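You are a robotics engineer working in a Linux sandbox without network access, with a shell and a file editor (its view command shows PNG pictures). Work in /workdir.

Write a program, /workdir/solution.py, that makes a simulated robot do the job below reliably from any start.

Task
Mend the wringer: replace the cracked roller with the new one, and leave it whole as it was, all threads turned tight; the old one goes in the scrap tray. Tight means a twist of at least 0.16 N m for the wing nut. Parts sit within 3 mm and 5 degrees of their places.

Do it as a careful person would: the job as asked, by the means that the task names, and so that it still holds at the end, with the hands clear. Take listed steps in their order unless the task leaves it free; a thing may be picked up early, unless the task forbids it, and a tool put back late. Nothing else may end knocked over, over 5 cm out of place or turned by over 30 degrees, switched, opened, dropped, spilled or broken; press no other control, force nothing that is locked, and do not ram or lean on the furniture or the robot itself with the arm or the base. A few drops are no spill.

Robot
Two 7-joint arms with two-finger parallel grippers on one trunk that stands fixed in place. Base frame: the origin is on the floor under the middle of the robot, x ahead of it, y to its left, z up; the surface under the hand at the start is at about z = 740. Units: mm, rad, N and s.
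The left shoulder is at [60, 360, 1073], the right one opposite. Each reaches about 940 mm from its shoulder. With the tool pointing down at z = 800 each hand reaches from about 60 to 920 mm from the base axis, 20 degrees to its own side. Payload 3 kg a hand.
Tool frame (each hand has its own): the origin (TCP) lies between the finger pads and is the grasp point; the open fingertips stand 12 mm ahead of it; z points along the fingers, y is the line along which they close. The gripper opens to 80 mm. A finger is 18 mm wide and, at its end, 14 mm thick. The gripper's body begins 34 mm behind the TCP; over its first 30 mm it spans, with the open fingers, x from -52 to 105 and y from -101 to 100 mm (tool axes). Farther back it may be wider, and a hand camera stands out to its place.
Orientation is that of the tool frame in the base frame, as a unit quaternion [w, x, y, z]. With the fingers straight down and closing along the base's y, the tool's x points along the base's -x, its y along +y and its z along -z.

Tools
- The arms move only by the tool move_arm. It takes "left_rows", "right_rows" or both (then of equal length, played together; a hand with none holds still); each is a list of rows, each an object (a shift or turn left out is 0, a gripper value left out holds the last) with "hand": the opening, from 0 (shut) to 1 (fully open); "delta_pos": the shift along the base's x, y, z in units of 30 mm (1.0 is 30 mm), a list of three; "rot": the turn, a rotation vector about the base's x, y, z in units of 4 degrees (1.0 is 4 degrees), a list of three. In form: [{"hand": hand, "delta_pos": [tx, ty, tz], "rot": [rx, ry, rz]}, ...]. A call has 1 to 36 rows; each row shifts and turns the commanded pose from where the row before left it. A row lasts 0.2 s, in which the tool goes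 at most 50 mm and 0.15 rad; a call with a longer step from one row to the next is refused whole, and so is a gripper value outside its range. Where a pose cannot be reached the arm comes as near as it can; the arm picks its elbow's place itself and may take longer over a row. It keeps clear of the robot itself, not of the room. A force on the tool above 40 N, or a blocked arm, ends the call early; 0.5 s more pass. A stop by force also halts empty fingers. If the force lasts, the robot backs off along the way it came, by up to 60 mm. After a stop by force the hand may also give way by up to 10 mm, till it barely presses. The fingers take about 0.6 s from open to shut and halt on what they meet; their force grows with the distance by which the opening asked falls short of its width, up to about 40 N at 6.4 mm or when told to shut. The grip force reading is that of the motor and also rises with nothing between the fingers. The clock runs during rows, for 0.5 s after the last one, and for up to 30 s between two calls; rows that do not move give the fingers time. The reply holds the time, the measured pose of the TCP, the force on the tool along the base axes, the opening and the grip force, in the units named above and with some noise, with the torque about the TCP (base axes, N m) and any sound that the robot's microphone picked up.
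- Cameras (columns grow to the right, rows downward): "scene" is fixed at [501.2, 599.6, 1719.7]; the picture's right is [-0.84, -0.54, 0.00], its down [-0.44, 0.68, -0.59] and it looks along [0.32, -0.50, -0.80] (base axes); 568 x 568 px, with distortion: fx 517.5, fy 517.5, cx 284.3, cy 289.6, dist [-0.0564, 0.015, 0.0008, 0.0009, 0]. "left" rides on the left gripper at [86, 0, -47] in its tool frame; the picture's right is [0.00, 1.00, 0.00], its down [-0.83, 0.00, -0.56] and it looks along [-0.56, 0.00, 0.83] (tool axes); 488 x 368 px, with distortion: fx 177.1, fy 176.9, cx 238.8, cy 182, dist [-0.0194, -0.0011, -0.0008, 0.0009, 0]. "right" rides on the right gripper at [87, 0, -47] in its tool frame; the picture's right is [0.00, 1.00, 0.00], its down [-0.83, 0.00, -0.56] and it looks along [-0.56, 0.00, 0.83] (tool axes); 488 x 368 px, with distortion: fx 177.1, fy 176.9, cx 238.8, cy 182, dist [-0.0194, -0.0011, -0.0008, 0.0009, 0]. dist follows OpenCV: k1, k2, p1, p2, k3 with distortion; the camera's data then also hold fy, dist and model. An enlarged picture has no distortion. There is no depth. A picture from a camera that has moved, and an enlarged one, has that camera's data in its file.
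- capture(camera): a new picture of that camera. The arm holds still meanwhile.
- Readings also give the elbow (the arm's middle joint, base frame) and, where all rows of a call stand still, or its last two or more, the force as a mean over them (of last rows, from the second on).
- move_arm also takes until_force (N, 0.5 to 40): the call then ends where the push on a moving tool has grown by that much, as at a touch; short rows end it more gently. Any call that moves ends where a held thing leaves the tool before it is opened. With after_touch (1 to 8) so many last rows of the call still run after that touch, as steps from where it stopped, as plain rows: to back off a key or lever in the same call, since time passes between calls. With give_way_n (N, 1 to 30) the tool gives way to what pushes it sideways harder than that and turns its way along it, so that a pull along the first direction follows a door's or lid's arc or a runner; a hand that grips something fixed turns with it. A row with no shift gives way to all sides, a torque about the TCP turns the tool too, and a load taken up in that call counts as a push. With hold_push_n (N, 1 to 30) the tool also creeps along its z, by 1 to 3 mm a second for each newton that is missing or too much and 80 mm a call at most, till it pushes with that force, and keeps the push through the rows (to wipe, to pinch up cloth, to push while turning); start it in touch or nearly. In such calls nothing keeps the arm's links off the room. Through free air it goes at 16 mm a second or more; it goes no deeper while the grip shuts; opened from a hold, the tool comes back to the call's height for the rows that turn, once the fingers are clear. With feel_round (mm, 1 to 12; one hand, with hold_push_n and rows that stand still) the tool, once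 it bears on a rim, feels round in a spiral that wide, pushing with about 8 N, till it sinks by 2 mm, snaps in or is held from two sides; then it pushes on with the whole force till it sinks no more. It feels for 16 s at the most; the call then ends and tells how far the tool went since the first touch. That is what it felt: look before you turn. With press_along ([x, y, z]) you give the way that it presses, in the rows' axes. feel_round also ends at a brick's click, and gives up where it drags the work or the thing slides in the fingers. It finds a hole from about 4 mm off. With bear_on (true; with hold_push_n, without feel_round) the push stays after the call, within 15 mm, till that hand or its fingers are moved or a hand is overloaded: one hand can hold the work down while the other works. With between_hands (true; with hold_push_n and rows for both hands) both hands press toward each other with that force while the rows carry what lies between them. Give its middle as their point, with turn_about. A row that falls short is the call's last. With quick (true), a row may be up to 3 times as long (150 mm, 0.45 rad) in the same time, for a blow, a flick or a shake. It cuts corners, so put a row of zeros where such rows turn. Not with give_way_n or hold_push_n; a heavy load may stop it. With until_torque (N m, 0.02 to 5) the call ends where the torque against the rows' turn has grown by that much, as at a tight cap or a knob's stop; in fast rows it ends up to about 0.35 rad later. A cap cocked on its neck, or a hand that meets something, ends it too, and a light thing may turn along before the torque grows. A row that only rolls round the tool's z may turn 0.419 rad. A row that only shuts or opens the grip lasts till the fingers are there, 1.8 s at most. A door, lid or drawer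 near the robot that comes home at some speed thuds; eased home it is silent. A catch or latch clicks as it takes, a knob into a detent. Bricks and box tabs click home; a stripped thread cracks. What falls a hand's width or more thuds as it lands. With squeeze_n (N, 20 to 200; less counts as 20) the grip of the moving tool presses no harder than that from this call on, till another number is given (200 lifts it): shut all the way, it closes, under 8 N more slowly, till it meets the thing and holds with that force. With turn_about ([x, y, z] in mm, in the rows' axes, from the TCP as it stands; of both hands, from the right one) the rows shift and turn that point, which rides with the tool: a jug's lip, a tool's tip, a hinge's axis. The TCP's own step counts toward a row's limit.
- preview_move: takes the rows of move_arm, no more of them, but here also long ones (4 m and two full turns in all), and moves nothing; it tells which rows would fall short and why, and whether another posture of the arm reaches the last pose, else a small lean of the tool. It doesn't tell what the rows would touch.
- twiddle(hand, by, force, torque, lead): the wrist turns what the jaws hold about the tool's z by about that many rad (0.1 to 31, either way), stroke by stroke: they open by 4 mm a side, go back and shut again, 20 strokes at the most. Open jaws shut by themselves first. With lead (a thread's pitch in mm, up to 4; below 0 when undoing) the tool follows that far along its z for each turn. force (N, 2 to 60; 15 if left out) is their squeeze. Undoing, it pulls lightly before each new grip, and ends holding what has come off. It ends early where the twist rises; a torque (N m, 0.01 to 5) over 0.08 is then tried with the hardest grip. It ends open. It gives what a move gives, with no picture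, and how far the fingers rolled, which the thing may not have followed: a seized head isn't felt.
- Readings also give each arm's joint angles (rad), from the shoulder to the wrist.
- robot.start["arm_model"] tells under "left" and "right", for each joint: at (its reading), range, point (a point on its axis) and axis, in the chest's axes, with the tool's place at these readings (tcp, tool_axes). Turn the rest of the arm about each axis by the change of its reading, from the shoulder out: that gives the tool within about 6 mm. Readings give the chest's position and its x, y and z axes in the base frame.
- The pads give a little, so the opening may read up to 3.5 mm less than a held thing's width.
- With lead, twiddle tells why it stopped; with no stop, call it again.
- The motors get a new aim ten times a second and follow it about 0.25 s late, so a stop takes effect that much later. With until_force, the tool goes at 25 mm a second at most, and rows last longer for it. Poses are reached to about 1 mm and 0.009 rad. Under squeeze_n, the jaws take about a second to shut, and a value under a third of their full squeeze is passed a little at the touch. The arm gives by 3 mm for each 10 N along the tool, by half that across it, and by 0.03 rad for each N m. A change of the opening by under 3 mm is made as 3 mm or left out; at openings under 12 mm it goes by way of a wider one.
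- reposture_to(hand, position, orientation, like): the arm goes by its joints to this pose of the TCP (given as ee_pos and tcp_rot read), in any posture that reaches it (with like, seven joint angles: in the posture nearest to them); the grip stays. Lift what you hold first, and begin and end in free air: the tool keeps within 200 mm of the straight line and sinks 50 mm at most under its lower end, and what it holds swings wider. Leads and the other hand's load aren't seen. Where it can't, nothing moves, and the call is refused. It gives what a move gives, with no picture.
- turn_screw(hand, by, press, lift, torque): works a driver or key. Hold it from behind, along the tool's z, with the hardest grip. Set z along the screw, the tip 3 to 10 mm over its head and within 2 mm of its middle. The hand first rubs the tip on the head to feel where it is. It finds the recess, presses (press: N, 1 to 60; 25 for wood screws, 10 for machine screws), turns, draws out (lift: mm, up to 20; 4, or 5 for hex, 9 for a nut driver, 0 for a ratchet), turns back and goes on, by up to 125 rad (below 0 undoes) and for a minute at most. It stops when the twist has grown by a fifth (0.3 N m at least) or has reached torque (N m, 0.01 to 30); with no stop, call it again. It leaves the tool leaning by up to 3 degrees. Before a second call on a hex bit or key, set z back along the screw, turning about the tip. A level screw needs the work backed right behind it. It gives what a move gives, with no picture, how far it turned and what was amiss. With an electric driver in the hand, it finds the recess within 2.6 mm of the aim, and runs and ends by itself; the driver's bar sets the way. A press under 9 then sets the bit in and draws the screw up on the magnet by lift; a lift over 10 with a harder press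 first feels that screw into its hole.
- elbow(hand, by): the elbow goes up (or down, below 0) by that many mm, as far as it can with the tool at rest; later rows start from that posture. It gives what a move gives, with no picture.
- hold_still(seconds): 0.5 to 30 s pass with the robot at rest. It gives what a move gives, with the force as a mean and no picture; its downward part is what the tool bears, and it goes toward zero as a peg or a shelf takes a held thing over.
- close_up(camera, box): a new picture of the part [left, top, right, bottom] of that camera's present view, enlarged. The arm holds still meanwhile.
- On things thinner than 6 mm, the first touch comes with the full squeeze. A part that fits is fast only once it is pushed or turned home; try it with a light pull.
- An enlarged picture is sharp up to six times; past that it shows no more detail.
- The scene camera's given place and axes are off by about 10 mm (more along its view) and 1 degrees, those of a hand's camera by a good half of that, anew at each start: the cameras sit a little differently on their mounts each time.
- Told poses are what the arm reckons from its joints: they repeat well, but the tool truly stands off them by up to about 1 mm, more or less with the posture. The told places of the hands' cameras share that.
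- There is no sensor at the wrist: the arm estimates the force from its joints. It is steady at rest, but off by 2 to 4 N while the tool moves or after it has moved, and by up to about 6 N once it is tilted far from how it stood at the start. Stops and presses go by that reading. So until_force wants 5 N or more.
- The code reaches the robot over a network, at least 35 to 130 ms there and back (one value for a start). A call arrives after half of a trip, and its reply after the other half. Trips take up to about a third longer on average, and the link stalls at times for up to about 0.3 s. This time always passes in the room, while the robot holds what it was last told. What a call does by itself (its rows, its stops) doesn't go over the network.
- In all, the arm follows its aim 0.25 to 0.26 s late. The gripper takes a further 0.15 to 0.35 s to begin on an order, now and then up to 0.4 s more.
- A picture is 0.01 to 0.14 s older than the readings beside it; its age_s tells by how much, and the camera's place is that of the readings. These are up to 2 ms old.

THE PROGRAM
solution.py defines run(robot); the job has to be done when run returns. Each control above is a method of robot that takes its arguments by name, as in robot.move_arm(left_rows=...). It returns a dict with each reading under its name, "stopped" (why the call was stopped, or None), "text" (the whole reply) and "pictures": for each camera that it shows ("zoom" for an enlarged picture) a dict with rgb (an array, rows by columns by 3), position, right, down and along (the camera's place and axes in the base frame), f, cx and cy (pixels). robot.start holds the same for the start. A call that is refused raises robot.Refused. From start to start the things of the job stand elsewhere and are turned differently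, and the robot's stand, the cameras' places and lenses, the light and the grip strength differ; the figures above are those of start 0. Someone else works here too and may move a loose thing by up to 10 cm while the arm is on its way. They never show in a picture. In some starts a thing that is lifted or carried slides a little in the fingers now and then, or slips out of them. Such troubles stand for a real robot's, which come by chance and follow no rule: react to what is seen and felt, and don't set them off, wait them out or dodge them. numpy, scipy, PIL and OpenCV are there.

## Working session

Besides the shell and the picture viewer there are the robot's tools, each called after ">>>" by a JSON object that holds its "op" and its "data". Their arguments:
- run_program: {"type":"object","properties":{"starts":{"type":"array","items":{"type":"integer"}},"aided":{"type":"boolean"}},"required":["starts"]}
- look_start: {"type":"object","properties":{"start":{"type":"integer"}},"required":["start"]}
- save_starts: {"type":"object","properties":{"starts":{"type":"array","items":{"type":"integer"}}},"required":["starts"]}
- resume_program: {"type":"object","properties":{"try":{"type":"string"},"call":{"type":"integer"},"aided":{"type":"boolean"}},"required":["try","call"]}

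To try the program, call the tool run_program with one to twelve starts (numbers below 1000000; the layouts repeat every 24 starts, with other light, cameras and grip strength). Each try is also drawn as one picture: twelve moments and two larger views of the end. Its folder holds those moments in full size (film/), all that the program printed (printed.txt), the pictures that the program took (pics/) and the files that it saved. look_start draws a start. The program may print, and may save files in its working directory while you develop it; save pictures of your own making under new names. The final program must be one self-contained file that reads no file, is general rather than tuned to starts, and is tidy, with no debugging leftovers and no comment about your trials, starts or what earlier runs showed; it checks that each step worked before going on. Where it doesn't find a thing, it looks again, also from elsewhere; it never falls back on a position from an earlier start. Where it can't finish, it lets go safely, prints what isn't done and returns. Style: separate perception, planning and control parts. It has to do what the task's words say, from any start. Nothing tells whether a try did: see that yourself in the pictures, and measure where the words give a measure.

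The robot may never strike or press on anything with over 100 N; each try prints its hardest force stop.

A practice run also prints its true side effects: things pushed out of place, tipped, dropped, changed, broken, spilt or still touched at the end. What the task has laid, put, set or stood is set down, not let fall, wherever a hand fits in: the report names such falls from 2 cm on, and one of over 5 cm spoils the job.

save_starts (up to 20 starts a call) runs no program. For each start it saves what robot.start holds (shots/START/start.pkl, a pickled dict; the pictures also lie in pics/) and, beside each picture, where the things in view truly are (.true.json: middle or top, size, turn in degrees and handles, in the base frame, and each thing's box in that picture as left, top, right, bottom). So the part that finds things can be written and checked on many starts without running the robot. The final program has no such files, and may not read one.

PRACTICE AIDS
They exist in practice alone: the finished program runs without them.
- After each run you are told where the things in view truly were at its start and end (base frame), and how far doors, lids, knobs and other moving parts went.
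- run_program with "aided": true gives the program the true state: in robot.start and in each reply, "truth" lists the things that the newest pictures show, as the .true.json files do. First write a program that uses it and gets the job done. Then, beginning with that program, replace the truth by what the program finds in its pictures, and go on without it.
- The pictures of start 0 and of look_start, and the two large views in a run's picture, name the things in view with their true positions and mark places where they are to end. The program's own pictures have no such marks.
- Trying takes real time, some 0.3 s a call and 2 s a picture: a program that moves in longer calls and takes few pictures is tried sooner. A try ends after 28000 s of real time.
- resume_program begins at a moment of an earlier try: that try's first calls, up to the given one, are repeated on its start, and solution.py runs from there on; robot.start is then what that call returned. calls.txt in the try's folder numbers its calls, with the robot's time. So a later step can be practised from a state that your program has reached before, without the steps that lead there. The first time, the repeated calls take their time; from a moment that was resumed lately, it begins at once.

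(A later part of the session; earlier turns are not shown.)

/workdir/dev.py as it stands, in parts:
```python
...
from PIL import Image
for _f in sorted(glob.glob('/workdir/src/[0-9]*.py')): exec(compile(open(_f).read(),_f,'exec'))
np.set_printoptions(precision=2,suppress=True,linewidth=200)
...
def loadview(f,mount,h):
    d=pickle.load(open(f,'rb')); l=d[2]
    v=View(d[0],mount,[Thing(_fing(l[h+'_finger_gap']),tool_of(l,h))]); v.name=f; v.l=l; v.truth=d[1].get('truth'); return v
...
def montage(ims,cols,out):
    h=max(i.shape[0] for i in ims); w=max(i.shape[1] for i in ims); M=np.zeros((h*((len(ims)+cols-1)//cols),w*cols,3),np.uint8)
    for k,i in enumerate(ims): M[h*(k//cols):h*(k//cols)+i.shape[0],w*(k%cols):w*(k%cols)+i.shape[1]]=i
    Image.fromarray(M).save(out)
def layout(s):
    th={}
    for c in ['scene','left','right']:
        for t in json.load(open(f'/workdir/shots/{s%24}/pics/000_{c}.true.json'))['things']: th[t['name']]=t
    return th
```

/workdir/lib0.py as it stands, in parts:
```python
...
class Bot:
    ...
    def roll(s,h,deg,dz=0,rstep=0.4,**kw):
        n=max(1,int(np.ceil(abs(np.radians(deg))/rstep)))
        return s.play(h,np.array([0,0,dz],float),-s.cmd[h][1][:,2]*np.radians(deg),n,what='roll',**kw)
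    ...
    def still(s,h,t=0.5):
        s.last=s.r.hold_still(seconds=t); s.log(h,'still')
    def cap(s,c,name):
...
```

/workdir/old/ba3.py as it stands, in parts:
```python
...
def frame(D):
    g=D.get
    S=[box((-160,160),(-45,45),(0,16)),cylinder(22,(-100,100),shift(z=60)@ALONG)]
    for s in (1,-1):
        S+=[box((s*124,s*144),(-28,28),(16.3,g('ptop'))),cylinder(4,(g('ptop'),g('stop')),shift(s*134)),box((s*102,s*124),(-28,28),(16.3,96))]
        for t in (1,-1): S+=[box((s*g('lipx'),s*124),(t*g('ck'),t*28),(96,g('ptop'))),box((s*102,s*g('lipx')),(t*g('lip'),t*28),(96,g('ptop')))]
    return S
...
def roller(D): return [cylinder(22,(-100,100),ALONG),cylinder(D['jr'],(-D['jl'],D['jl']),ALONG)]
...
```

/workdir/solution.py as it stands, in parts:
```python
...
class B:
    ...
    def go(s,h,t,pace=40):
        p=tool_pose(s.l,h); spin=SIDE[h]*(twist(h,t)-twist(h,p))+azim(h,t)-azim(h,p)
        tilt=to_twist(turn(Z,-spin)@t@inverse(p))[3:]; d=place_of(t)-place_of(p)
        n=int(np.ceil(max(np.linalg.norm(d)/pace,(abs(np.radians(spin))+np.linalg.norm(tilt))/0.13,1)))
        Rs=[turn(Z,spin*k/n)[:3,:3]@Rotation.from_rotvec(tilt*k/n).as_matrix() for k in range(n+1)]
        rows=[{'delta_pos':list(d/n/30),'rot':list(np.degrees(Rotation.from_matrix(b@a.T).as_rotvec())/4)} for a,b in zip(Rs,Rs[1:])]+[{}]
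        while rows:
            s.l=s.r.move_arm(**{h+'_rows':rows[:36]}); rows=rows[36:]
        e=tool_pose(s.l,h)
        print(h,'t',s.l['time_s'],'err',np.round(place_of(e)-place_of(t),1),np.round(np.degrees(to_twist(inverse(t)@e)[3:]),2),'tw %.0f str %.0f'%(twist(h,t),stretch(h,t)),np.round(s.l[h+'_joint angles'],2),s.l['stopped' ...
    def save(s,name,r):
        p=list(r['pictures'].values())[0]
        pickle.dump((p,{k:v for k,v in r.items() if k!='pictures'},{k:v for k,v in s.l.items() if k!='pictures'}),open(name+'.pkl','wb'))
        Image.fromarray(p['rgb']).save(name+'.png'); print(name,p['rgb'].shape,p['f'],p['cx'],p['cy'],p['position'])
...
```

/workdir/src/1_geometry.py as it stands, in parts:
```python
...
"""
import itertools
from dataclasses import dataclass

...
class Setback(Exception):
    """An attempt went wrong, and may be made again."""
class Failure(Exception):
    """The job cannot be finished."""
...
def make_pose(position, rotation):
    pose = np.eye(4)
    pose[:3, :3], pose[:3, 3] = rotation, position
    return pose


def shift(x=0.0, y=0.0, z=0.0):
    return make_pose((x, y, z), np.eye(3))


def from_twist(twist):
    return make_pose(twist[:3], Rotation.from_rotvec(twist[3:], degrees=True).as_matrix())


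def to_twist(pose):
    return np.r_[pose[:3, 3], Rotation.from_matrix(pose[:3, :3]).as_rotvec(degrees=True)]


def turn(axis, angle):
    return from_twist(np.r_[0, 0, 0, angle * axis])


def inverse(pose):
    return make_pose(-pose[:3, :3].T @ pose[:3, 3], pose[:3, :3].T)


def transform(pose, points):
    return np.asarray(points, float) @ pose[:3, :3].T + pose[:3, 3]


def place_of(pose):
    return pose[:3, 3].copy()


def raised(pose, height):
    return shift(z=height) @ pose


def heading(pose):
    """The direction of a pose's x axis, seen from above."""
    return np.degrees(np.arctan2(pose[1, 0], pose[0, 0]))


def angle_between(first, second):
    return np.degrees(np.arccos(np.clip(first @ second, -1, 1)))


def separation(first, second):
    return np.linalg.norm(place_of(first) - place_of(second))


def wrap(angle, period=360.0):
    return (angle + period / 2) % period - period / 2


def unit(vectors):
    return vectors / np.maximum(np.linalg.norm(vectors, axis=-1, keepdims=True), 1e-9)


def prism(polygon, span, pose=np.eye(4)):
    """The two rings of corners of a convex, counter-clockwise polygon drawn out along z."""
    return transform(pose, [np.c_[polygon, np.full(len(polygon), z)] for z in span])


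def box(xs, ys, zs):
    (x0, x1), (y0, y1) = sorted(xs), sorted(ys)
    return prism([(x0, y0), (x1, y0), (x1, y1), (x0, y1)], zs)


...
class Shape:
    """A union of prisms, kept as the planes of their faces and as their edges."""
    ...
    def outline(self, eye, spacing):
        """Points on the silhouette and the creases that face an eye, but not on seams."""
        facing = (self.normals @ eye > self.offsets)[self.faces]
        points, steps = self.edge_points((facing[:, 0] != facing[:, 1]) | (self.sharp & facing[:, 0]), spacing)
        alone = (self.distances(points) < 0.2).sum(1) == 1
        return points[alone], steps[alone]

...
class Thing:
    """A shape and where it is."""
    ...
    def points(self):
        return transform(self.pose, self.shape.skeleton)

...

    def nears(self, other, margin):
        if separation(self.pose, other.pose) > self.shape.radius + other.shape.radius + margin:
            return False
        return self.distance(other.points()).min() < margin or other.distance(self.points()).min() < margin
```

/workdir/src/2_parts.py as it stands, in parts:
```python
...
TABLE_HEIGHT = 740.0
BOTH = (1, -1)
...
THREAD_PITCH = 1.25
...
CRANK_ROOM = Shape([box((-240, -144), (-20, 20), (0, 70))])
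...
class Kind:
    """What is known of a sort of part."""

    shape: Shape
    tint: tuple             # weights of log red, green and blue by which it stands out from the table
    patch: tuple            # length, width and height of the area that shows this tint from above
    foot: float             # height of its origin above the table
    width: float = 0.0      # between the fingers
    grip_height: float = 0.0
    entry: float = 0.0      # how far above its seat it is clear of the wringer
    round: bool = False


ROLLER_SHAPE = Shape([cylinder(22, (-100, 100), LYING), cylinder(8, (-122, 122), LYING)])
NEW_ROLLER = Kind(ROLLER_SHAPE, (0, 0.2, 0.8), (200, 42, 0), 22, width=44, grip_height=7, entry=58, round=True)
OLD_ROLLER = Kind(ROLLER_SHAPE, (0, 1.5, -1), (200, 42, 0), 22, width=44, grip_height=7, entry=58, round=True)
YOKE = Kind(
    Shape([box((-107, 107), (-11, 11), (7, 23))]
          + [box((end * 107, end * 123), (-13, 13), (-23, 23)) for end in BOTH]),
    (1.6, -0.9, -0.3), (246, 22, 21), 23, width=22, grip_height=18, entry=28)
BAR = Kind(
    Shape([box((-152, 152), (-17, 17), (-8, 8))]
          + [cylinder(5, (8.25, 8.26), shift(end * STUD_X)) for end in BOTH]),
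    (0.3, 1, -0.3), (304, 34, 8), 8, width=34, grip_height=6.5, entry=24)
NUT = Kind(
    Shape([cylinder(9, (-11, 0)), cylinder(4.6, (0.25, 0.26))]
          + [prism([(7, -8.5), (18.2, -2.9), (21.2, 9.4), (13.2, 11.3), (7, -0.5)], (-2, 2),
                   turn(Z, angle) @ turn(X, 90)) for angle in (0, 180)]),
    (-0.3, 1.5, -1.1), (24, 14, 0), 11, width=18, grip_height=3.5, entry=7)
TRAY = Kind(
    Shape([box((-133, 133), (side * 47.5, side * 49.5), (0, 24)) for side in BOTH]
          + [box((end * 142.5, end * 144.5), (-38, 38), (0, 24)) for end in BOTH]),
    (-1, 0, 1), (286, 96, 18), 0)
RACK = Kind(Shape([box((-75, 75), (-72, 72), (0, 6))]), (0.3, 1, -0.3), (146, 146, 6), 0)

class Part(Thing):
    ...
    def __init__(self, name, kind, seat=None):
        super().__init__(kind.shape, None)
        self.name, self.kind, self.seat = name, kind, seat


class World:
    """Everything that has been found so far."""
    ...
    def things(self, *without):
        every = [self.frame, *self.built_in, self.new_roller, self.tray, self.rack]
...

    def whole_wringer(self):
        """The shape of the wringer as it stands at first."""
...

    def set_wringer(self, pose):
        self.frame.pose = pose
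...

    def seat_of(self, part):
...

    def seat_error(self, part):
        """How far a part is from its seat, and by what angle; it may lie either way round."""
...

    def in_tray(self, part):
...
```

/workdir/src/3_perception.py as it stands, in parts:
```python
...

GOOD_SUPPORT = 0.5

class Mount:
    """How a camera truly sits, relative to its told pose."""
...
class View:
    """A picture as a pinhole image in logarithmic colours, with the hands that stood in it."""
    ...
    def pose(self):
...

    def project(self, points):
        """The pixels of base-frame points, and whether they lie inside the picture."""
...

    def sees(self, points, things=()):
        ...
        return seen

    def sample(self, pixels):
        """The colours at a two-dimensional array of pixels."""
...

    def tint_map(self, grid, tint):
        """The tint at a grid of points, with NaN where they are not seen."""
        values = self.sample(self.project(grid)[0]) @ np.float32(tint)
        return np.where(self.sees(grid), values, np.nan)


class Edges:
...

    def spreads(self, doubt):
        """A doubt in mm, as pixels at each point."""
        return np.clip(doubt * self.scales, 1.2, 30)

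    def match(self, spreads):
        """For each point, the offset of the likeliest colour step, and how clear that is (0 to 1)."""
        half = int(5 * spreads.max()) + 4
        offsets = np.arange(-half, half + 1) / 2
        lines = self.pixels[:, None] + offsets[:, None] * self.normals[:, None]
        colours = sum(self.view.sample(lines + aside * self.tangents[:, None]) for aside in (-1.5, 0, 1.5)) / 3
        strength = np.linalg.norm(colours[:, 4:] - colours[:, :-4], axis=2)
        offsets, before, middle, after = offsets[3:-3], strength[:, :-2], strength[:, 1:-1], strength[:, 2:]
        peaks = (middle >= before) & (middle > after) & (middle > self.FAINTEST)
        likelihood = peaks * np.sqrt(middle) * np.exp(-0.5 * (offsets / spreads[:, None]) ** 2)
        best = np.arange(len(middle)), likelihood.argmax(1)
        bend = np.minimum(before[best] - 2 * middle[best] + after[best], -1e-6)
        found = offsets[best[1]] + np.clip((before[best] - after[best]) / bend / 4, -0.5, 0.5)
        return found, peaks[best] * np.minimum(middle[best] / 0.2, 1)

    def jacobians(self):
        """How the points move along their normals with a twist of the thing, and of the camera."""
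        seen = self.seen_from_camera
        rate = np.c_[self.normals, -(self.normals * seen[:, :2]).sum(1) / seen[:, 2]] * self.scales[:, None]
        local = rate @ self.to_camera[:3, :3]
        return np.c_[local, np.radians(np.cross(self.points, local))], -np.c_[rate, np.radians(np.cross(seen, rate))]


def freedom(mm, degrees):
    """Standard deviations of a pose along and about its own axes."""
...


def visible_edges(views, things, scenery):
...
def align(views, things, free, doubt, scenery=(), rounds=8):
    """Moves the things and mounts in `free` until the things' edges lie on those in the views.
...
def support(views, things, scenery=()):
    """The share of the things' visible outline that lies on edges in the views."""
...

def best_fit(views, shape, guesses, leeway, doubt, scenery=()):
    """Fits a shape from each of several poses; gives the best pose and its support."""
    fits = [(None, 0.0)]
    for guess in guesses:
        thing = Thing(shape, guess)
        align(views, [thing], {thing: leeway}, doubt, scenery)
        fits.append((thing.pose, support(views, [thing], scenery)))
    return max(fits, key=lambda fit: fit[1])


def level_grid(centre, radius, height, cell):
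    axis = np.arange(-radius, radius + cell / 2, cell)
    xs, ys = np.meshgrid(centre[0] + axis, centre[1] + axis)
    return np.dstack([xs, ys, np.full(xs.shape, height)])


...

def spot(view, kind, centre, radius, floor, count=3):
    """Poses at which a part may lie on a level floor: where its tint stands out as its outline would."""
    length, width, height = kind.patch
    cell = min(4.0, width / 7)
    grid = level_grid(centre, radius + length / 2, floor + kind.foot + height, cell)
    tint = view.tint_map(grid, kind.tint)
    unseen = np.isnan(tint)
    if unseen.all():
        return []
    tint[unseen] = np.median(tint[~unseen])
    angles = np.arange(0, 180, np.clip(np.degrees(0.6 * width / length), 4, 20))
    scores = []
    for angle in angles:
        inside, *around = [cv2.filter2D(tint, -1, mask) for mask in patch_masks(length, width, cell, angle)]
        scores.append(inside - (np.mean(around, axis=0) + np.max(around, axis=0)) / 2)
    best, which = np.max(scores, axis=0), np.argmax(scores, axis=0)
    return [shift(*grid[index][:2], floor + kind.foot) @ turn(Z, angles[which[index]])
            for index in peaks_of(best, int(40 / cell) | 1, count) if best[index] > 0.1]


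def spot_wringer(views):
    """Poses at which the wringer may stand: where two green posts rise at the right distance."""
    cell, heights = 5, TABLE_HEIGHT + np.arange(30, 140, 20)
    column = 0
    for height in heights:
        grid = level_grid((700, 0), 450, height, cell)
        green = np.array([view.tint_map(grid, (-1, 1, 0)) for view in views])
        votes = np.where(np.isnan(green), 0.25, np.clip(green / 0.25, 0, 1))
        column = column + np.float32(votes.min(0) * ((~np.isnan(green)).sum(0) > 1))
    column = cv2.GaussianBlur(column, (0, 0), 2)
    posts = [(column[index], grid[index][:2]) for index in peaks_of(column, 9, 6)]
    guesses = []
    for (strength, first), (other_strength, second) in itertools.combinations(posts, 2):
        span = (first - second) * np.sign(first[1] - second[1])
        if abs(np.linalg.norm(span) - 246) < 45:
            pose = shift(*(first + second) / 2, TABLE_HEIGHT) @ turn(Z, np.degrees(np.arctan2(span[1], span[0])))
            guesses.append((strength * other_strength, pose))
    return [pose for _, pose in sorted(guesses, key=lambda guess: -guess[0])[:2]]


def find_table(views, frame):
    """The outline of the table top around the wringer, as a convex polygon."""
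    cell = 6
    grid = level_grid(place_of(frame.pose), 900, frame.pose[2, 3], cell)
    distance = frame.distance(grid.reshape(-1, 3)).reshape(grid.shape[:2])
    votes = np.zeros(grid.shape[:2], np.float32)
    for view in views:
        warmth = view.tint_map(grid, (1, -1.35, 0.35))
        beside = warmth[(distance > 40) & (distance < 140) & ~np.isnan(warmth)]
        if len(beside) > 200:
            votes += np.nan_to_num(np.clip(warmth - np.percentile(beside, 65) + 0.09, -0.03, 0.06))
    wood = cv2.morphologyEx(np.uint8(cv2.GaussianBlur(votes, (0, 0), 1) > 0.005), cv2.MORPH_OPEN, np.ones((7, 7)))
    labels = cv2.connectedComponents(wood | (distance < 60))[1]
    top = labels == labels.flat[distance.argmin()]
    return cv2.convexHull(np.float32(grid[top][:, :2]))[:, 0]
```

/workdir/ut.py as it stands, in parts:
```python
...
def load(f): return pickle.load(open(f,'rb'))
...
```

```bash
cd /workdir && python3 - <<'EOF'
s=open('src/3_perception.py').read()
a=s.index("    def spreads(self, doubt):"); b=s.index("    def jacobians(self):")
s=s[:a]+'''    def spreads(self, doubt):
        """A doubt in mm, as pixels at each point."""
        return np.clip(doubt * self.scales, 1.2, 30)

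    def strengths(self, reach):
        """Offsets along the normals in half pixels, and how strong the colour step is at each."""
        offsets = np.arange(-2 * reach - 2, 2 * reach + 3) / 2
        lines = self.pixels[:, None] + offsets[:, None] * self.normals[:, None]
        colours = sum(self.view.sample(lines + aside * self.tangents[:, None]) for aside in (-1.5, 0, 1.5)) / 3
        return offsets[2:-2], np.linalg.norm(colours[:, 4:] - colours[:, :-4], axis=2)

    def match(self, spreads):
        """For each point, the offset of the likeliest colour step, and how clear that is (0 to 1)."""
        offsets, strength = self.strengths(int(2.5 * spreads.max()) + 1)
        offsets, before, middle, after = offsets[1:-1], strength[:, :-2], strength[:, 1:-1], strength[:, 2:]
        peaks = (middle >= before) & (middle > after) & (middle > self.FAINTEST)
        likelihood = peaks * np.sqrt(middle) * np.exp(-0.5 * (offsets / spreads[:, None]) ** 2)
        best = np.arange(len(middle)), likelihood.argmax(1)
        bend = np.minimum(before[best] - 2 * middle[best] + after[best], -1e-6)
        found = offsets[best[1]] + np.clip((before[best] - after[best]) / bend / 4, -0.5, 0.5)
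        return found, peaks[best] * np.minimum(middle[best] / 0.2, 1)

'''+s[b:]
a=s.index("def best_fit("); b=s.index("def level_grid")
s=s[:a]+'''def scan(views, thing, leeway, scenery):
    """Moves a thing, within its leeway, to where most colour steps meet its outline."""
    found = visible_edges(views, [thing], scenery)
    if not found:
        return
    rates = np.concatenate([edges.jacobians()[0] for edges in found])
    reach = int(np.clip(4 * np.linalg.norm(rates * leeway, axis=1).mean(), 5, 90))
    gains = np.concatenate([np.tanh(edges.strengths(reach)[1] / 0.3) * edges.lengths[:, None] for edges in found])
    few = slice(None, None, len(rates) // 400 + 1)
    rates, gains = rates[few], np.float32(gains[few])
    random = np.random.default_rng(0)
    elite = random.normal(size=(40, 6)) * 1.3 * leeway
    for _ in range(7):
        spread = elite - elite.mean(0)
        twists = np.r_[elite, elite.mean(0) + random.normal(size=(1500, len(elite))) @ spread / 5.5]
        blur = max(0.3 * (spread @ rates.T).std(0).mean(), 1)
        soft = cv2.GaussianBlur(gains, (int(6 * blur) | 1, 1), blur)
        columns = np.clip(np.rint(2 * (twists @ rates.T + reach)).astype(int), 0, 4 * reach)
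        scores = soft[np.arange(len(rates)), columns].sum(1) * (1 - 0.005 * ((twists / leeway) ** 2).sum(1))
        elite = twists[np.argsort(-scores)[:40]]
    thing.pose = thing.pose @ from_twist(elite[0])


def best_fit(views, shape, guesses, leeway, scenery=()):
    """Fits a shape from each of several poses; gives the best pose and its support."""
    fits = [(None, 0.0)]
    for guess, scans in itertools.product(guesses, (0, 2)):
        thing = Thing(shape, guess)
        for share in (1, 0.4)[:scans]:
            scan(views, thing, share * leeway, scenery)
        align(views, [thing], {thing: leeway}, 1.5, scenery, rounds=6)
        fits.append((thing.pose, support(views, [thing], scenery)))
    return max(fits, key=lambda fit: fit[1])


'''+s[b:]
s=s.replace("np.clip(green / 0.25, 0, 1)","np.clip(green / 0.15 - 0.9, 0, 1)")
a=s.index("def find_table(")
s=s[:a]+'''class TableTop:
    """Where the wood of the table top shows, and how far each place is from anything else."""

    CELL = 6

    def __init__(self, views, frame):
        self.grid = level_grid(place_of(frame.pose), 900, frame.pose[2, 3], self.CELL)
        distance = frame.distance(self.grid)
        votes = np.zeros(distance.shape, np.float32)
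        for view in views:
            warmth = view.tint_map(self.grid, (1, -1.35, 0.35))
            beside = warmth[(distance > 40) & (distance < 140) & ~np.isnan(warmth)]
            if len(beside) > 200:
                votes += np.nan_to_num(np.clip(warmth - np.percentile(beside, 65) + 0.08, -0.04, 0.06))
        wood = cv2.morphologyEx(np.uint8(cv2.GaussianBlur(votes, (0, 0), 1) > 0.005), cv2.MORPH_OPEN, np.ones((7, 7)))
        labels = cv2.connectedComponents(wood | (distance < 60))[1]
        top = labels == labels.flat[distance.argmin()]
        near = top[:, np.abs(self.grid[0, :, 0] - frame.pose[0, 3]) < 150]
        ys = np.where(near, self.grid[:, :1, 1], np.nan)[:, near.any(0)]
        self.sides = np.median(np.nanmin(ys, axis=0)), np.median(np.nanmax(ys, axis=0))
        self.room = self.CELL * cv2.distanceTransform(np.uint8(top), cv2.DIST_L2, 5)

    def room_at(self, points):
        index = np.rint((points[..., :2] - self.grid[0, 0, :2]) / self.CELL).astype(int)
        columns, rows = np.moveaxis(np.clip(index, 0, len(self.room) - 1), -1, 0)
        return self.room[rows, columns]
'''
open('src/3_perception.py','w').write(s)
EOF
cat > t1.py <<'EOF'
exec(open('/workdir/dev.py').read())
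sets=[(s,'013',('survey','side')) for s in (25,26,35,39)]+[(s,'011',('survey',)) for s in (25,34,35,39,42,49,58,59,63,66)]
ims=[]
for s,r,names in sets:
    t0=time.time(); L=layout(s); w=World(); M={h:Mount() for h in ('left','right')}
    vs=[loadview(f'runs/{r}_start{s}/{n}_{h}.pkl',M[h],h) for n in names for h in M]
    c=L['pressure bar']['centre']; W0=shift(c[0],c[1],740)@turn(Z,90)
    g=spot_wringer(vs); print(s,[to_twist(inverse(W0)@p)[[0,1,5]] for p in g],end=' ')
    if not g: continue
    fits=[best_fit([v],w.whole_wringer(),g,freedom((12,15,8),(.5,.5,2.5))) for v in vs[:2]]
    for p,sup in fits: print(to_twist(inverse(W0)@p)[[0,1,2,5]],'%.2f'%sup,end=' ')
    w.set_wringer(W0); T=TableTop(vs,w.frame); print('sides',np.array(T.sides)-c[1],end=' ')
    ims.append(cv2.cvtColor(np.uint8(np.where(T.room>0,np.clip(T.room+80,0,255),0)).T[::-1,::-1][40:200],cv2.COLOR_GRAY2RGB))
    for part,name,v in ((w.new_roller,'new roller',vs[0]),(w.tray,'scrap',vs[1]),(w.rack,None,vs[0])):
        gs=spot(v,part.kind,place_of(v.pose)+[150,0,0],400,740)
        p,sup=best_fit([v],part.shape,gs,freedom((8,8,6),(1,2,5)),w.things())
        if p is None: print(part.name,'none'); continue
        if name: t=L[name]; cc=t.get('centre',t.get('top')); print('|',part.name[:3],np.round(place_of(p)-cc),'%.0f'%wrap(heading(p)-t['yaw'],180),'%.2f'%sup,end=' ')
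        else: print('| rack',np.round(place_of(p)-c)[:2],'%.2f'%(sup),'%.1fs'%(time.time()-t0))
montage(ims,5,'v/a.png')
EOF
python3 t1.py
```

```text
25 [array([-0.  , 17.5 ,  1.06]), array([-187.5 ,  -87.5 ,   62.88])] [-0.41 -6.2   8.14 -0.23] 0.82 [2.23 3.33 8.88 0.31] 0.79 sides [-684.  690.] | new [ 7.  1. 10.] -0 0.94 | scr [-7.  2.  4.] 1 0.82 | rack [ 51. 316.] 0.81 2.9s
26 [array([ 0. , 17.5, -1.1]), array([-225.  ,   55.  ,  -20.22])] [ 3.84  0.02 -4.57 -0.31] 0.85 [ 4.49 -6.07 -6.42  0.44] 0.81 sides [-672.  678.] | new [-0.  4. -2.] -0 0.99 | scr [-4.  2.  6.] 0 0.79 | rack [ 33. 322.] 0.96 2.6s
35 [array([-242.5 ,   62.5 ,  -19.23]), array([-2.5, 25. ,  0. ])] [-2.93  4.74 -3.67 -0.35] 0.80 [ 6.09  8.14 -7.01 -0.05] 0.82 sides [-660.  672.] | new [-2. -4. -3.] -0 0.99 | scr [-11.  11. -14.] -0 0.93 | rack [ 34. 315.] 0.94 2.6s
39 [array([-7.5 , 27.5 ,  1.08])] [-3.6   4.3  13.28 -0.69] 0.84 [ 2.68 12.91  8.87  0.62] 0.83 sides [-684.  690.] | new [-0. -0.  7.] -1 0.75 | scr [-10.   2.  -1.] 2 0.75 | rack [ 36. 316.] 0.93 2.2s
25 [array([ 2.5 , 17.5 ,  1.04]), array([-190. ,  -92.5,   62.9])] [-2.64 -5.84  4.52 -0.27] 0.74 [2.27 4.29 8.27 0.32] 0.81 sides [-684.  684.] | new [7. 0. 6.] -1 0.84 | scr [-5.  5. -4.] -1 0.79 | rack [ 50. 314.] 0.83 2.5s
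34 [array([-2.5 , 17.5 , -3.12])] [ -5.51   3.3  -14.54  -0.1 ] 0.83 [ 5.95 -5.73 -6.13  0.11] 0.81 sides [-660.  666.] | new [-6. -4. -9.] 0 0.94 | scr [ 2.  3. -9.] 1 0.81 | rack [ 56. 589.] 0.44 1.9s
35 [array([-0.  , 27.5 , -1.06])] [-5.4   4.8  -4.76 -0.59] 0.80 [ 7.43  8.03 -7.65  0.06] 0.83 sides [-660.  666.] | new [-3. -4. -1.] -0 1.00 | scr [-13.   7.  -5.] 1 0.85 | rack [ 33. 315.] 0.94 2.1s
39 [] 42 [array([-2.5 , 12.5 , -1.01]), array([-237.5 ,  -92.5 ,   49.29])] [ -0.71  -4.91 -10.72  -0.  ] 0.79 [-9.56  2.7   5.3  -0.21] 0.80 sides [-696.  672.] | new [ 2.  2. -7.] -0 0.92 | scr [ -6. -13.  -2.] 0 0.82 | rack [ 38. 323.] 0.95 2.3s
49 [array([-7.5 , 17.5 , -1.04]), array([-187.5 ,  -77.5 ,   66.45])] [-13.77  -1.23  -2.18   0.16] 0.79 [-0.92 -1.39  4.41 -0.27] 0.78 sides [-690.  660.] | new [ -1. -10.   1.] 1 0.87 | scr [ 1.  3. -8.] -1 0.81 | rack [ 34. 310.] 0.97 2.5s
58 [array([-2.5 , 27.5 , -1.08]), array([-242.5 ,  -67.5 ,   42.21])] [-0.19 10.26  0.78 -0.69] 0.80 [ 0.13  8.03 -1.25 -0.53] 0.81 sides [-678.  678.] | new [-8.  2.  3.] 0 0.96 | scr [-14.  -2.  -8.] -0 0.86 | rack [ 29. 320.] 0.90 2.5s
59 [array([ 2.5 , 15.  , -2.08])] [-0.02 -0.29  3.54 -0.16] 0.80 [ 9.23 -8.85 -0.42 -0.42] 0.74 sides [-660.  678.] | new [0. 2. 4.] -0 0.95 | scr [ 4. 11. -6.] -1 0.83 | rack [ 37. 321.] 0.99 2.0s
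63 [array([-2.5 , 20.  , -2.08])] [ -4.52   1.97 -12.85  -0.16] 0.75 [ 2.54 -1.65 -8.67  0.15] 0.80 sides [-666.  666.] | new [-4. -3. -7.] -0 0.93 | scr [  1.   1. -13.] 1 0.81 | rack [ 31. 320.] 0.95 2.0s
66 [array([ 0.  , 17.5 , -3.07])] [ 2.96  3.71 -4.44 -0.61] 0.81 [-1.3  -0.   -0.18 -0.59] 0.82 sides [-684.  678.] | new [-1.  6.  1.] -1 0.93 | scr [-6. -5. -4.] -0 0.79 | rack [ 35. 325.] 0.93 1.8s
```

View /workdir/v/a.png

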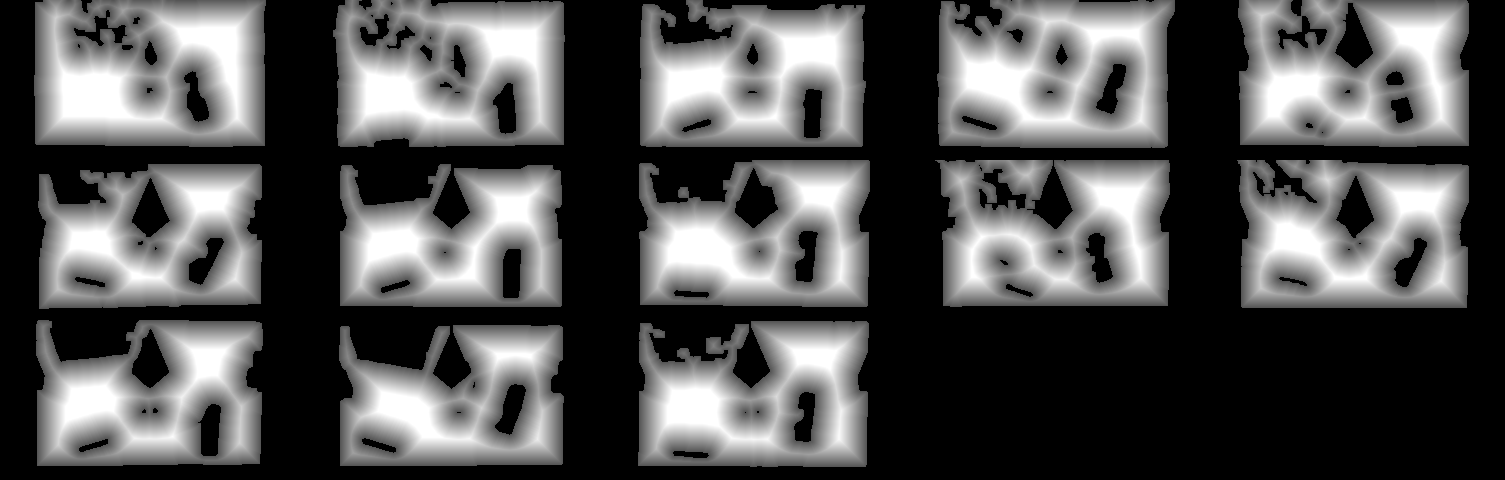

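```bash
cd /workdir && cat runs/010_start1/printed.txt | cut -c1-230 | tail -42; sed -n '/^def run/,$p' runs/010_start1/solution.py | head -50
```

```text
([720.0, 134.0, 926.0], -79.0, 0) [([720.0, 0.0, 906.0], -90.0, 0)]
roll l t 460.3 [720.1 134.1 927.9] yaw -95 e [ 0.    0.   -0.05] [ 0.09 -0.14 -0.2 ] F [2.9, 2.1, 0.2] T [-0.25, 0.27, 0.11] gap 16.9 44.1  
([720.0, 134.0, 926.0], -94.0, 0) [([720.0, 0.0, 906.0], -90.0, 0)]
roll l t 461.5 [720.1 134.1 927.8] yaw -110 e [ 0.   0.  -0.1] [-0.06 -0.25 -0.37] F [1.4, 1.8, 0.4] T [-0.11, 0.02, 0.11] gap 16.9 44.0  
([720.0, 134.0, 926.0], -109.0, 0) [([720.0, 0.0, 906.0], -90.0, 0)]
roll l t 462.6 [720.1 134.1 927.8] yaw -125 e [ 0.    0.   -0.05] [ 0.01 -0.07  0.02] F [0.3, 3.0, 0.6] T [-0.21, -0.01, 0.06] gap 16.9 43.9  
([720.0, 134.0, 926.0], -124.0, 0) [([720.0, 0.0, 906.0], -90.0, 0)]
roll l t 463.8 [720.  133.9 927.7] yaw -139 e [-0.1 -0.2 -0.1] [0.25 0.12 0.19] F [1.2, 1.5, 1.2] T [0.06, 0.06, 0.05] gap 16.9 43.8  
([720.0, 134.0, 926.0], -135.0, 0) [([720.0, 0.0, 906.0], -90.0, 0)]
roll l t 465.0 [720.1 134.1 927.7] yaw -155 e [ 0.    0.   -0.05] [ 0.19 -0.31 -0.35] F [2.2, 0.7, 2.8] T [-0.03, 0.2, 0.23] gap 16.1 44.1  
([720.0, 134.0, 926.0], -135.0, 0) [([720.0, 0.0, 906.0], -90.0, 0)]
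roll l t 466.2 [720.2 134.  927.5] yaw -169 e [ 0.1 -0.1 -0.2] [-0.03 -0.15  0.49] F [1.9, 1.3, 3.5] T [-0.03, -0.02, 0.31] gap 16.1 44.0  
([720.0, 134.0, 926.0], -146.0, 0) [([720.0, 0.0, 906.0], -90.0, 0)]
roll l t 467.4 [720.1 133.9 927.4] yaw 177 e [ 0.   -0.2  -0.25] [ 0.26 -0.09  1.38] F [1.1, 1.7, 4.1] T [-0.09, 0.03, 0.88] gap 17.2 44.3  
([720.0, 134.0, 926.0], -147.0, 0) [([720.0, 0.0, 906.0], -90.0, 0)]
roll l t 468.6 [722.3 135.4 927.6] yaw 165 e [ 2.2  1.3 -0. ] [ 0.33 -0.07  4.77] F [8.4, -1.0, 2.1] T [0.26, 0.1, 2.71] gap 23.9 43.7  
([720.0, 134.0, 926.0], -147.0, 0) [([720.0, 0.0, 906.0], -90.0, 0)]
both l t 472.7 [720.6 134.7 927. ] yaw -17 e [0. 0. 0.] [0. 0. 0.] F [5.2, 1.6, 0.3] T [-0.2, 0.0, 1.49] gap 26.0 44.1  
roll l t 473.9 [715.1 133.2 925.9] yaw -28 e [-5.5  -1.5  -1.05] [0.55 0.1  3.89] F [-13.9, 1.8, 1.6] T [-0.03, -0.06, 3.85] gap 30.7 44.6  
([720.0, 134.0, 926.0], -147.0, 0) [([720.0, -1.0, 906.0], -90.0, 1)]
roll l t 475.1 [713.5 132.2 926. ] yaw -25 e [0. 0. 0.] [0. 0. 0.] F [-0.6, -1.2, 1.5] T [0.36, 0.23, 2.76] gap 26.5 44.2 stopped in row 3 (left hand): the arm was blocked (hand on something o 
([720.0, 134.0, 926.0], -147.0, 0) [([720.0, -1.0, 906.0], -90.0, 0)]
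roll l t 476.3 [713.5 132.2 926.4] yaw -24 e [0. 0. 0.] [0. 0. 0.] F [3.7, 0.7, -0.1] T [0.44, 0.26, 1.64] gap 25.5 44.8 stopped in row 3 (left hand): the arm was blocked (hand on something o 
([720.0, 134.0, 926.0], -147.0, 0) [([719.0, -1.0, 906.0], -90.0, 1)]
roll l t 477.5 [713.5 132.3 926.4] yaw -26 e [0.   0.1  0.05] [ 0.29 -0.1  12.41] F [-1.2, -7.1, 0.0] T [0.73, -0.14, 12.06] gap 26.0 43.6  
([720.0, 134.0, 926.0], -148.0, 0) [([719.0, -1.0, 906.0], -90.0, 1)]
roll l t 478.5 [713.4 132.3 926.9] yaw -24 e [0. 0. 0.] [0. 0. 0.] F [-0.3, -2.3, 2.2] T [0.56, -0.06, 1.54] gap 25.5 43.4 stopped in row 3 (left hand): the arm was blocked (hand on something o 
([720.0, 134.0, 926.0], -147.0, 0) [([719.0, -1.0, 906.0], -90.0, 1)]
roll l t 479.6 [713.5 132.4 926.9] yaw -27 e [0.1  0.1  0.05] [ 0.41  0.01 12.05] F [-3.1, -9.4, 0.5] T [0.91, -0.33, 12.0] gap 26.3 43.8  
([720.0, 134.0, 926.0], -148.0, 0) [([719.0, -1.0, 906.0], -90.0, 1)]
roll l t 480.6 [713.3 132.3 927.3] yaw -24 e [0. 0. 0.] [0. 0. 0.] F [5.1, -6.5, 1.6] T [0.56, 0.16, 2.32] gap 25.5 44.3 stopped in row 3 (left hand): the arm was blocked (hand on something o 
([720.0, 134.0, 926.0], -147.0, 0) [([719.0, -1.0, 906.0], -90.0, 1)]
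roll l t 481.8 [713.5 132.4 927.3] yaw -27 e [0.2  0.1  0.05] [ 0.6  -0.   11.71] F [-1.0, -10.9, 1.4] T [1.11, -0.37, 11.93] gap 26.3 43.8  
([720.0, 134.0, 926.0], -148.0, 0) [([719.0, -1.0, 906.0], -90.0, 1)]
roll l t 482.8 [713.3 132.1 928. ] yaw -24 e [0. 0. 0.] [0. 0. 0.] F [0.2, 0.7, 0.8] T [0.55, -0.07, 1.81] gap 25.5 43.9 stopped in row 3 (left hand): the arm was blocked (hand on something o 
([720.0, 134.0, 926.0], -147.0, 0) [([719.0, -1.0, 906.0], -90.0, 1)]
roll l t 484.0 [713.5 132.4 928. ] yaw -27 e [0.2  0.3  0.05] [ 0.5  -0.68 11.8 ] F [-1.9, -9.2, -1.2] T [1.09, -0.69, 12.02] gap 26.5 44.1  
([720.0, 134.0, 926.0], -148.0, 0) [([719.0, -1.0, 906.0], -90.0, 1)]
roll l t 484.9 [713.2 132.2 928.4] yaw -24 e [0. 0. 0.] [0. 0. 0.] F [0.1, -2.0, 3.2] T [0.55, -0.07, 1.88] gap 25.5 43.7 stopped in row 3 (left hand): the arm was blocked (hand on something o 
([720.0, 134.0, 926.0], -147.0, 0) [([719.0, -1.0, 906.0], -90.0, 1)]
roll l t 486.1 [713.4 132.2 928.5] yaw -28 e [0.2  0.   0.15] [ 0.75 -0.6  11.68] F [-0.9, -9.8, 0.1] T [1.11, -1.05, 11.78] gap 26.0 43.9  
([720.0, 134.0, 926.0], -148.0, 0) [([719.0, -1.0, 906.0], -90.0, 1)]
def run(robot):
    b=Bot(robot); H=('left','right'); x0,y0=720,0
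    h='right'
    b.go(h,[x0,y0-134,930],until_force=5); b.roll(h,-270,dz=-.9)
    b.both({'left':[{'hand':54/80}]+rollrows(180)+[{'hand':0}]+rollrows(-180,-.625),'right':[{'hand':54/80}]+rollrows(180)+[{'hand':0}]+rollrows(-180,-.625)})
    st=[{'hand':54/80}]+rollrows(180)+[{'hand':0}]+rollrows(-180,-.625)
    for k in range(3):
        b.both({h:st+st for h in H}); print(b.truth('wing nut'))
    h='right'
    b.last=robot.twiddle(hand=h,by=12,lead=1.25,torque=0.25); print(b.last['text']); print(b.truth('wing nut'))
    h='left'
    b.both({h:st}); print(b.truth('wing nut'))
    for k in range(3):
        b.both({h:[{'hand':54/80}]+rollrows(180)+[{'hand':0}]})
        for i in range(12):
            b.roll(h,-15,dz=-.05,tail=2); print(b.truth('wing nut')[0],b.truth('pressure bar'))
```

```bash
cd /workdir && python3 - <<'EOF'
s=open('src/1_geometry.py').read()
s=s.replace("import itertools\n","import functools\nimport itertools\n")
a=s.index("    def nears(")
s=s[:a]+'''    def gap_to(self, other):
        """About how much room there is between two things; exact only when it is small."""
        apart = separation(self.pose, other.pose) - self.shape.radius - other.shape.radius
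        if apart > 30:
            return apart
        return min(self.distance(other.points()).min(), other.distance(self.points()).min())
'''
open('src/1_geometry.py','w').write(s)
s=open('src/2_parts.py').read()
s=s.replace("(0.3, 1, -0.3)","(1, 0.5, -0.6)")
s=s.replace("    width: float = 0.0      # between the fingers\n","    width: float = 0.0      # between the fingers\n    opening: float = 0.0    # of the fingers, to go round it\n")
s=s.replace("22, width=44, grip_height=7, entry=58, round=True)","22,\n                  width=44, opening=68, grip_height=7, entry=58, round=True)")
s=s.replace("width=22, grip","width=22, opening=50, grip").replace("width=34, grip","width=34, opening=60, grip").replace("width=18, grip","width=18, opening=54, grip")
s=s.replace("        self.name, self.kind, self.seat = name, kind, seat\n","        self.name, self.kind, self.seat = name, kind, seat\n        self.lost = False\n")
s=s.replace("RACK = Kind(Shape([box((-75, 75), (-72, 72), (0, 6))])","RACK = Kind(Shape([box((-75, 75), (-72, 72), (0, 6))])")
open('src/2_parts.py','w').write(s)
s=open('src/3_perception.py').read()
s=s.replace("GOOD_SUPPORT = 0.5","GOOD_SUPPORT = 0.58")
s=s.replace('''    def tint_map(self, grid, tint):''','''    def tint_map(self, grid, tint, scenery=()):''').replace("np.where(self.sees(grid), values, np.nan)","np.where(self.sees(grid, scenery), values, np.nan)")
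s=s.replace("def spot(view, kind, centre, radius, floor, count=3):","def spot(view, kind, centre, radius, floor, scenery, count=3):").replace("tint = view.tint_map(grid, kind.tint)","tint = view.tint_map(grid, kind.tint, scenery)")
s=s.replace("key=lambda guess: -guess[0])[:2]]","key=lambda guess: -guess[0])[:3]]")
s=s.replace('''        self.room = self.CELL * cv2.distanceTransform(np.uint8(top), cv2.DIST_L2, 5)

    def room_at(self, points):
        index = np.rint((points[..., :2] - self.grid[0, 0, :2]) / self.CELL).astype(int)
        columns, rows = np.moveaxis(np.clip(index, 0, len(self.room) - 1), -1, 0)
        return self.room[rows, columns]
''','''        self.top = np.uint8(top)

    def cells(self, points):
        index = np.rint((points[..., :2] - self.grid[0, 0, :2]) / self.CELL)
        return np.clip(index, 0, len(self.top) - 1).astype(np.int32)

    def room(self, points, taken):
        """How far points are from the table's edge and from the things in `taken`, each with its margin."""
        free = self.top.copy()
        for thing, margin in taken:
            outline = cv2.convexHull(self.cells(thing.points()))
            cv2.fillConvexPoly(free, outline, 0)
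            cv2.polylines(free, [outline], True, 0, int(2 * margin / self.CELL) + 1)
        columns, rows = np.moveaxis(self.cells(points), -1, 0)
        return self.CELL * cv2.distanceTransform(free, cv2.DIST_L2, 5)[rows, columns]
''')
s=s.replace('''    """Where the wood of the table top shows, and how far each place is from anything else."""''','''    """Where the wood of the table top shows, and where its left and right sides are."""''')
s+='''

def calibrate(views, wringer, mount):
    """Finds a camera's mount and the wringer's pose from views all round it; gives their support."""
    fits = [(view, *best_fit([view], wringer.shape, [wringer.pose], freedom(10, (0.6, 0.6, 1)))) for view in views]
    good = [(view, pose) for view, pose, quality in fits if quality > GOOD_SUPPORT]
    if len(good) < 4:
        return 0.0
    rows = np.concatenate([np.c_[np.eye(3), -view.pose[:3, :3]] for view, _ in good])
    solution = np.linalg.lstsq(rows, np.concatenate([place_of(pose) for _, pose in good]), rcond=None)[0]
    wringer.pose = shift(*solution[:3]) @ turn(Z, np.median([heading(pose) for _, pose in good]))
    mount.pose = mount.pose @ shift(*solution[3:])
    views = [view for view, _ in good]
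    align(views, [wringer], {wringer: freedom(3, (0.1, 0.1, 1)), mount: freedom(4, 0.8)}, 3, rounds=10)
    return support(views, [wringer])
'''
open('src/3_perception.py','w').write(s)
EOF
cat > src/4_planning.py <<'EOF'


# ======================================================================================
# Planning
# ======================================================================================

DOWN = turn(Y, 180)
CAMERA_DIP = 56.0       # of a hand camera's view below the horizontal while the tool points down
LOOK_HEIGHT = 70.0      # above a grasp


def finger_solids(opening):
    section = np.array([(1, 12), (1, -34), (34, -34), (30, -14), (18, 12)]) + (opening / 2, 0)
    return [prism(section, (-9.5, 9.5), turn(Z, 90 * side) @ turn(X, 90)) for side in BOTH]


@functools.cache
def hand_shape(opening):
    """The room that a hand takes up, with its camera and wrist."""
    return Shape(finger_solids(opening) + [box((-54, 107), (-103, 103), (-64, -32)),
                                           box((-65, 120), (-105, 105), (-140, -64)),
                                           box((-70, 70), (-70, 70), (-270, -140))])


@functools.cache
def hand_front(opening):
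    """What a hand hides from its own camera."""
    return Shape(finger_solids(opening) + [box((-52, 38), (-101, 101), (-64, -34))])


def tool_yaw(tool):
    return np.degrees(np.arctan2(-tool[0, 1], tool[1, 1]))


class Reach:
    """Where an arm can put its tool."""

    WRIST_BACK, WRIST_OFFSET, LONGEST = 207.0, 88.0, 706.0
    MIDDLE_TWIST, TWIST_RANGE = -45.0, 148.0

    def __init__(self, shoulder):
        self.shoulder = shoulder
        self.side = np.sign(shoulder[1])
        self.home = shift(560, self.side * 400, 1090) @ turn(Y, 10) @ DOWN

    def bearing(self, tool):
        x, y, _ = place_of(tool) - self.shoulder
        return np.degrees(np.arctan2(y, x))

    def twist(self, tool):
        """About how far the last joint is from the middle of its range."""
        return wrap(self.side * (tool_yaw(tool) - self.bearing(tool)) - self.MIDDLE_TWIST)

    def twisted(self, tool, twist):
        """The pose turned about the vertical till it has that twist."""
        spin = turn(Z, self.side * (twist - self.twist(tool)))
        return make_pose(place_of(tool), (spin @ tool)[:3, :3])

    def stretch(self, tool):
        """The distance from the shoulder to the wrist."""
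        span = place_of(tool) - self.WRIST_BACK * tool[:3, 2] - self.shoulder
        along = span @ tool[:3, 2]
        return np.hypot(along, np.linalg.norm(span - along * tool[:3, 2]) - self.WRIST_OFFSET)

    def strain(self, tool):
        """The cost of a pose: nothing at ease, growing toward the arm's limits, endless past them."""
        stretch, twist = self.stretch(tool), abs(self.twist(tool))
        if not 380 < stretch < self.LONGEST or twist > self.TWIST_RANGE or angle_between(tool[:3, 2], -Z) > 42:
            return np.inf
        return 0.5 * max(stretch - 680, 0) + 0.3 * max(twist - 110, 0)

    def line(self, start, target, step, turn_step):
        """Poses along a straight move, which turns the way round that the wrist allows."""
        spin = self.side * (self.twist(target) - self.twist(start)) + self.bearing(target) - self.bearing(start)
        tilt = to_twist(turn(Z, -spin) @ target @ inverse(start))[3:]
        way = place_of(target) - place_of(start)
        count = int(max(np.linalg.norm(way) / step, (abs(spin) + np.linalg.norm(tilt)) / turn_step)) + 1
        return [make_pose(place_of(start) + share * way, (turn(Z, share * spin) @ turn(tilt, share) @ start)[:3, :3])
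                for share in np.linspace(0, 1, count + 1)]


def cheapest(options, extra_cost):
    """Of (cost, option) pairs, the one that is cheapest with its extra cost; None if none will do."""
    best = (np.inf, None)
    for cost, option in sorted(options, key=lambda pair: pair[0]):
        if cost >= best[0]:
            break
        cost += extra_cost(option)
        if cost < best[0]:
            best = (cost, option)
    return best


class Planner:
    """Chooses grasps, places, viewpoints and routes for one arm."""

    def __init__(self, reach, world):
        self.reach, self.world = reach, world

    def visit_cost(self, tool, kind, obstacles):
        """The cost of lowering the open hand to a pose from above."""
        poses = [raised(tool, height) for height in (0, 25, max(LOOK_HEIGHT, kind.entry + 20))]
        cost = max(self.reach.strain(pose) for pose in poses)
        shape = hand_shape(kind.opening)
        if cost == np.inf or Thing(shape, tool).points()[:, 2].min() < self.world.table_height + 1:
            return np.inf
        room = min(Thing(shape, pose).gap_to(thing) for pose in poses for thing in obstacles)
        return cost + 3 * max(9 - room, 0) if room > 1 else np.inf

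    @staticmethod
    def rolls(kind, pose):
        """Poses that mean the same for a round part, so that the hand may tilt about it."""
        if not kind.round:
            return [(0, pose)]
        upright = make_pose(place_of(pose), np.c_[pose[:3, 0], unit(np.cross(Z, pose[:3, 0])),
                                                  unit(Z - pose[2, 0] * pose[:3, 0])])
        return [(abs(tilt), upright @ turn(X, tilt)) for tilt in range(-36, 37, 6)]

    def arrival(self, part, grip, goal):
        """The best of the equal poses in which a gripped part can be brought to a goal, with its cost."""
        options = [(cost + (flip / 6 if not part.kind.round else 0), pose @ turn(Z, flip))
                   for cost, pose in self.rolls(part.kind, goal) for flip in (0, 180)]
        obstacles = self.world.things(part, self.world.tray)
        return cheapest(options, lambda pose: self.visit_cost(pose @ inverse(grip), part.kind, obstacles))

    def grasp(self, part, goal=None, avoid=()):
        """A grasp that also serves for the goal: its cost, and the poses of the part and the tool."""
        kind = part.kind
        offsets, leans = ((0,), (0,)) if kind is NUT else (range(-48, 49, 12), range(-18, 19, 6))
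        holds = [(0.3 * abs(offset) + 0.006 * offset ** 2 + 1.5 * abs(lean),
                  turn(Z, flip) @ shift(offset, 0, kind.grip_height) @ turn(Y, lean) @ DOWN)
                 for offset in offsets for lean in leans for flip in (0, 180)]
        options = [(hold_cost + cost, (index, pose)) for index, (hold_cost, _) in enumerate(holds)
                   for cost, pose in self.rolls(kind, part.pose)]

        @functools.cache
        def goal_cost(index):
            return 0 if goal is None else self.arrival(part, inverse(holds[index][1]), goal)[0]

        def extra_cost(option):
            index, pose = option
            tool = pose @ holds[index][1]
            cost = self.visit_cost(tool, kind, self.world.things())
            cost += 20 * sum(separation(tool, other) < 20 for other in avoid)
            return cost + goal_cost(index) if cost < np.inf else cost

        cost, option = cheapest(options, extra_cost)
        return (cost, None, None) if option is None else (cost, option[1], option[1] @ holds[option[0]][1])

    def parking(self, part, grip, avoid=()):
        """A pose on the bare table, well away from its edges and from other things."""
        world, kind = self.world, part.kind
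        taken = [(thing, 40 if thing in (world.new_roller, world.tray) else 0) for thing in world.things(part)]
        taken += [(Thing(CRANK_ROOM, world.frame.pose), 0), *((Thing(part.shape, pose), 0) for pose in avoid)]
        spots = np.array([(x, y, world.table_height + kind.foot) for x in range(400, 900, 15)
                          for y in np.arange(world.table.sides[0] + 130, world.table.sides[1] - 130, 15)])
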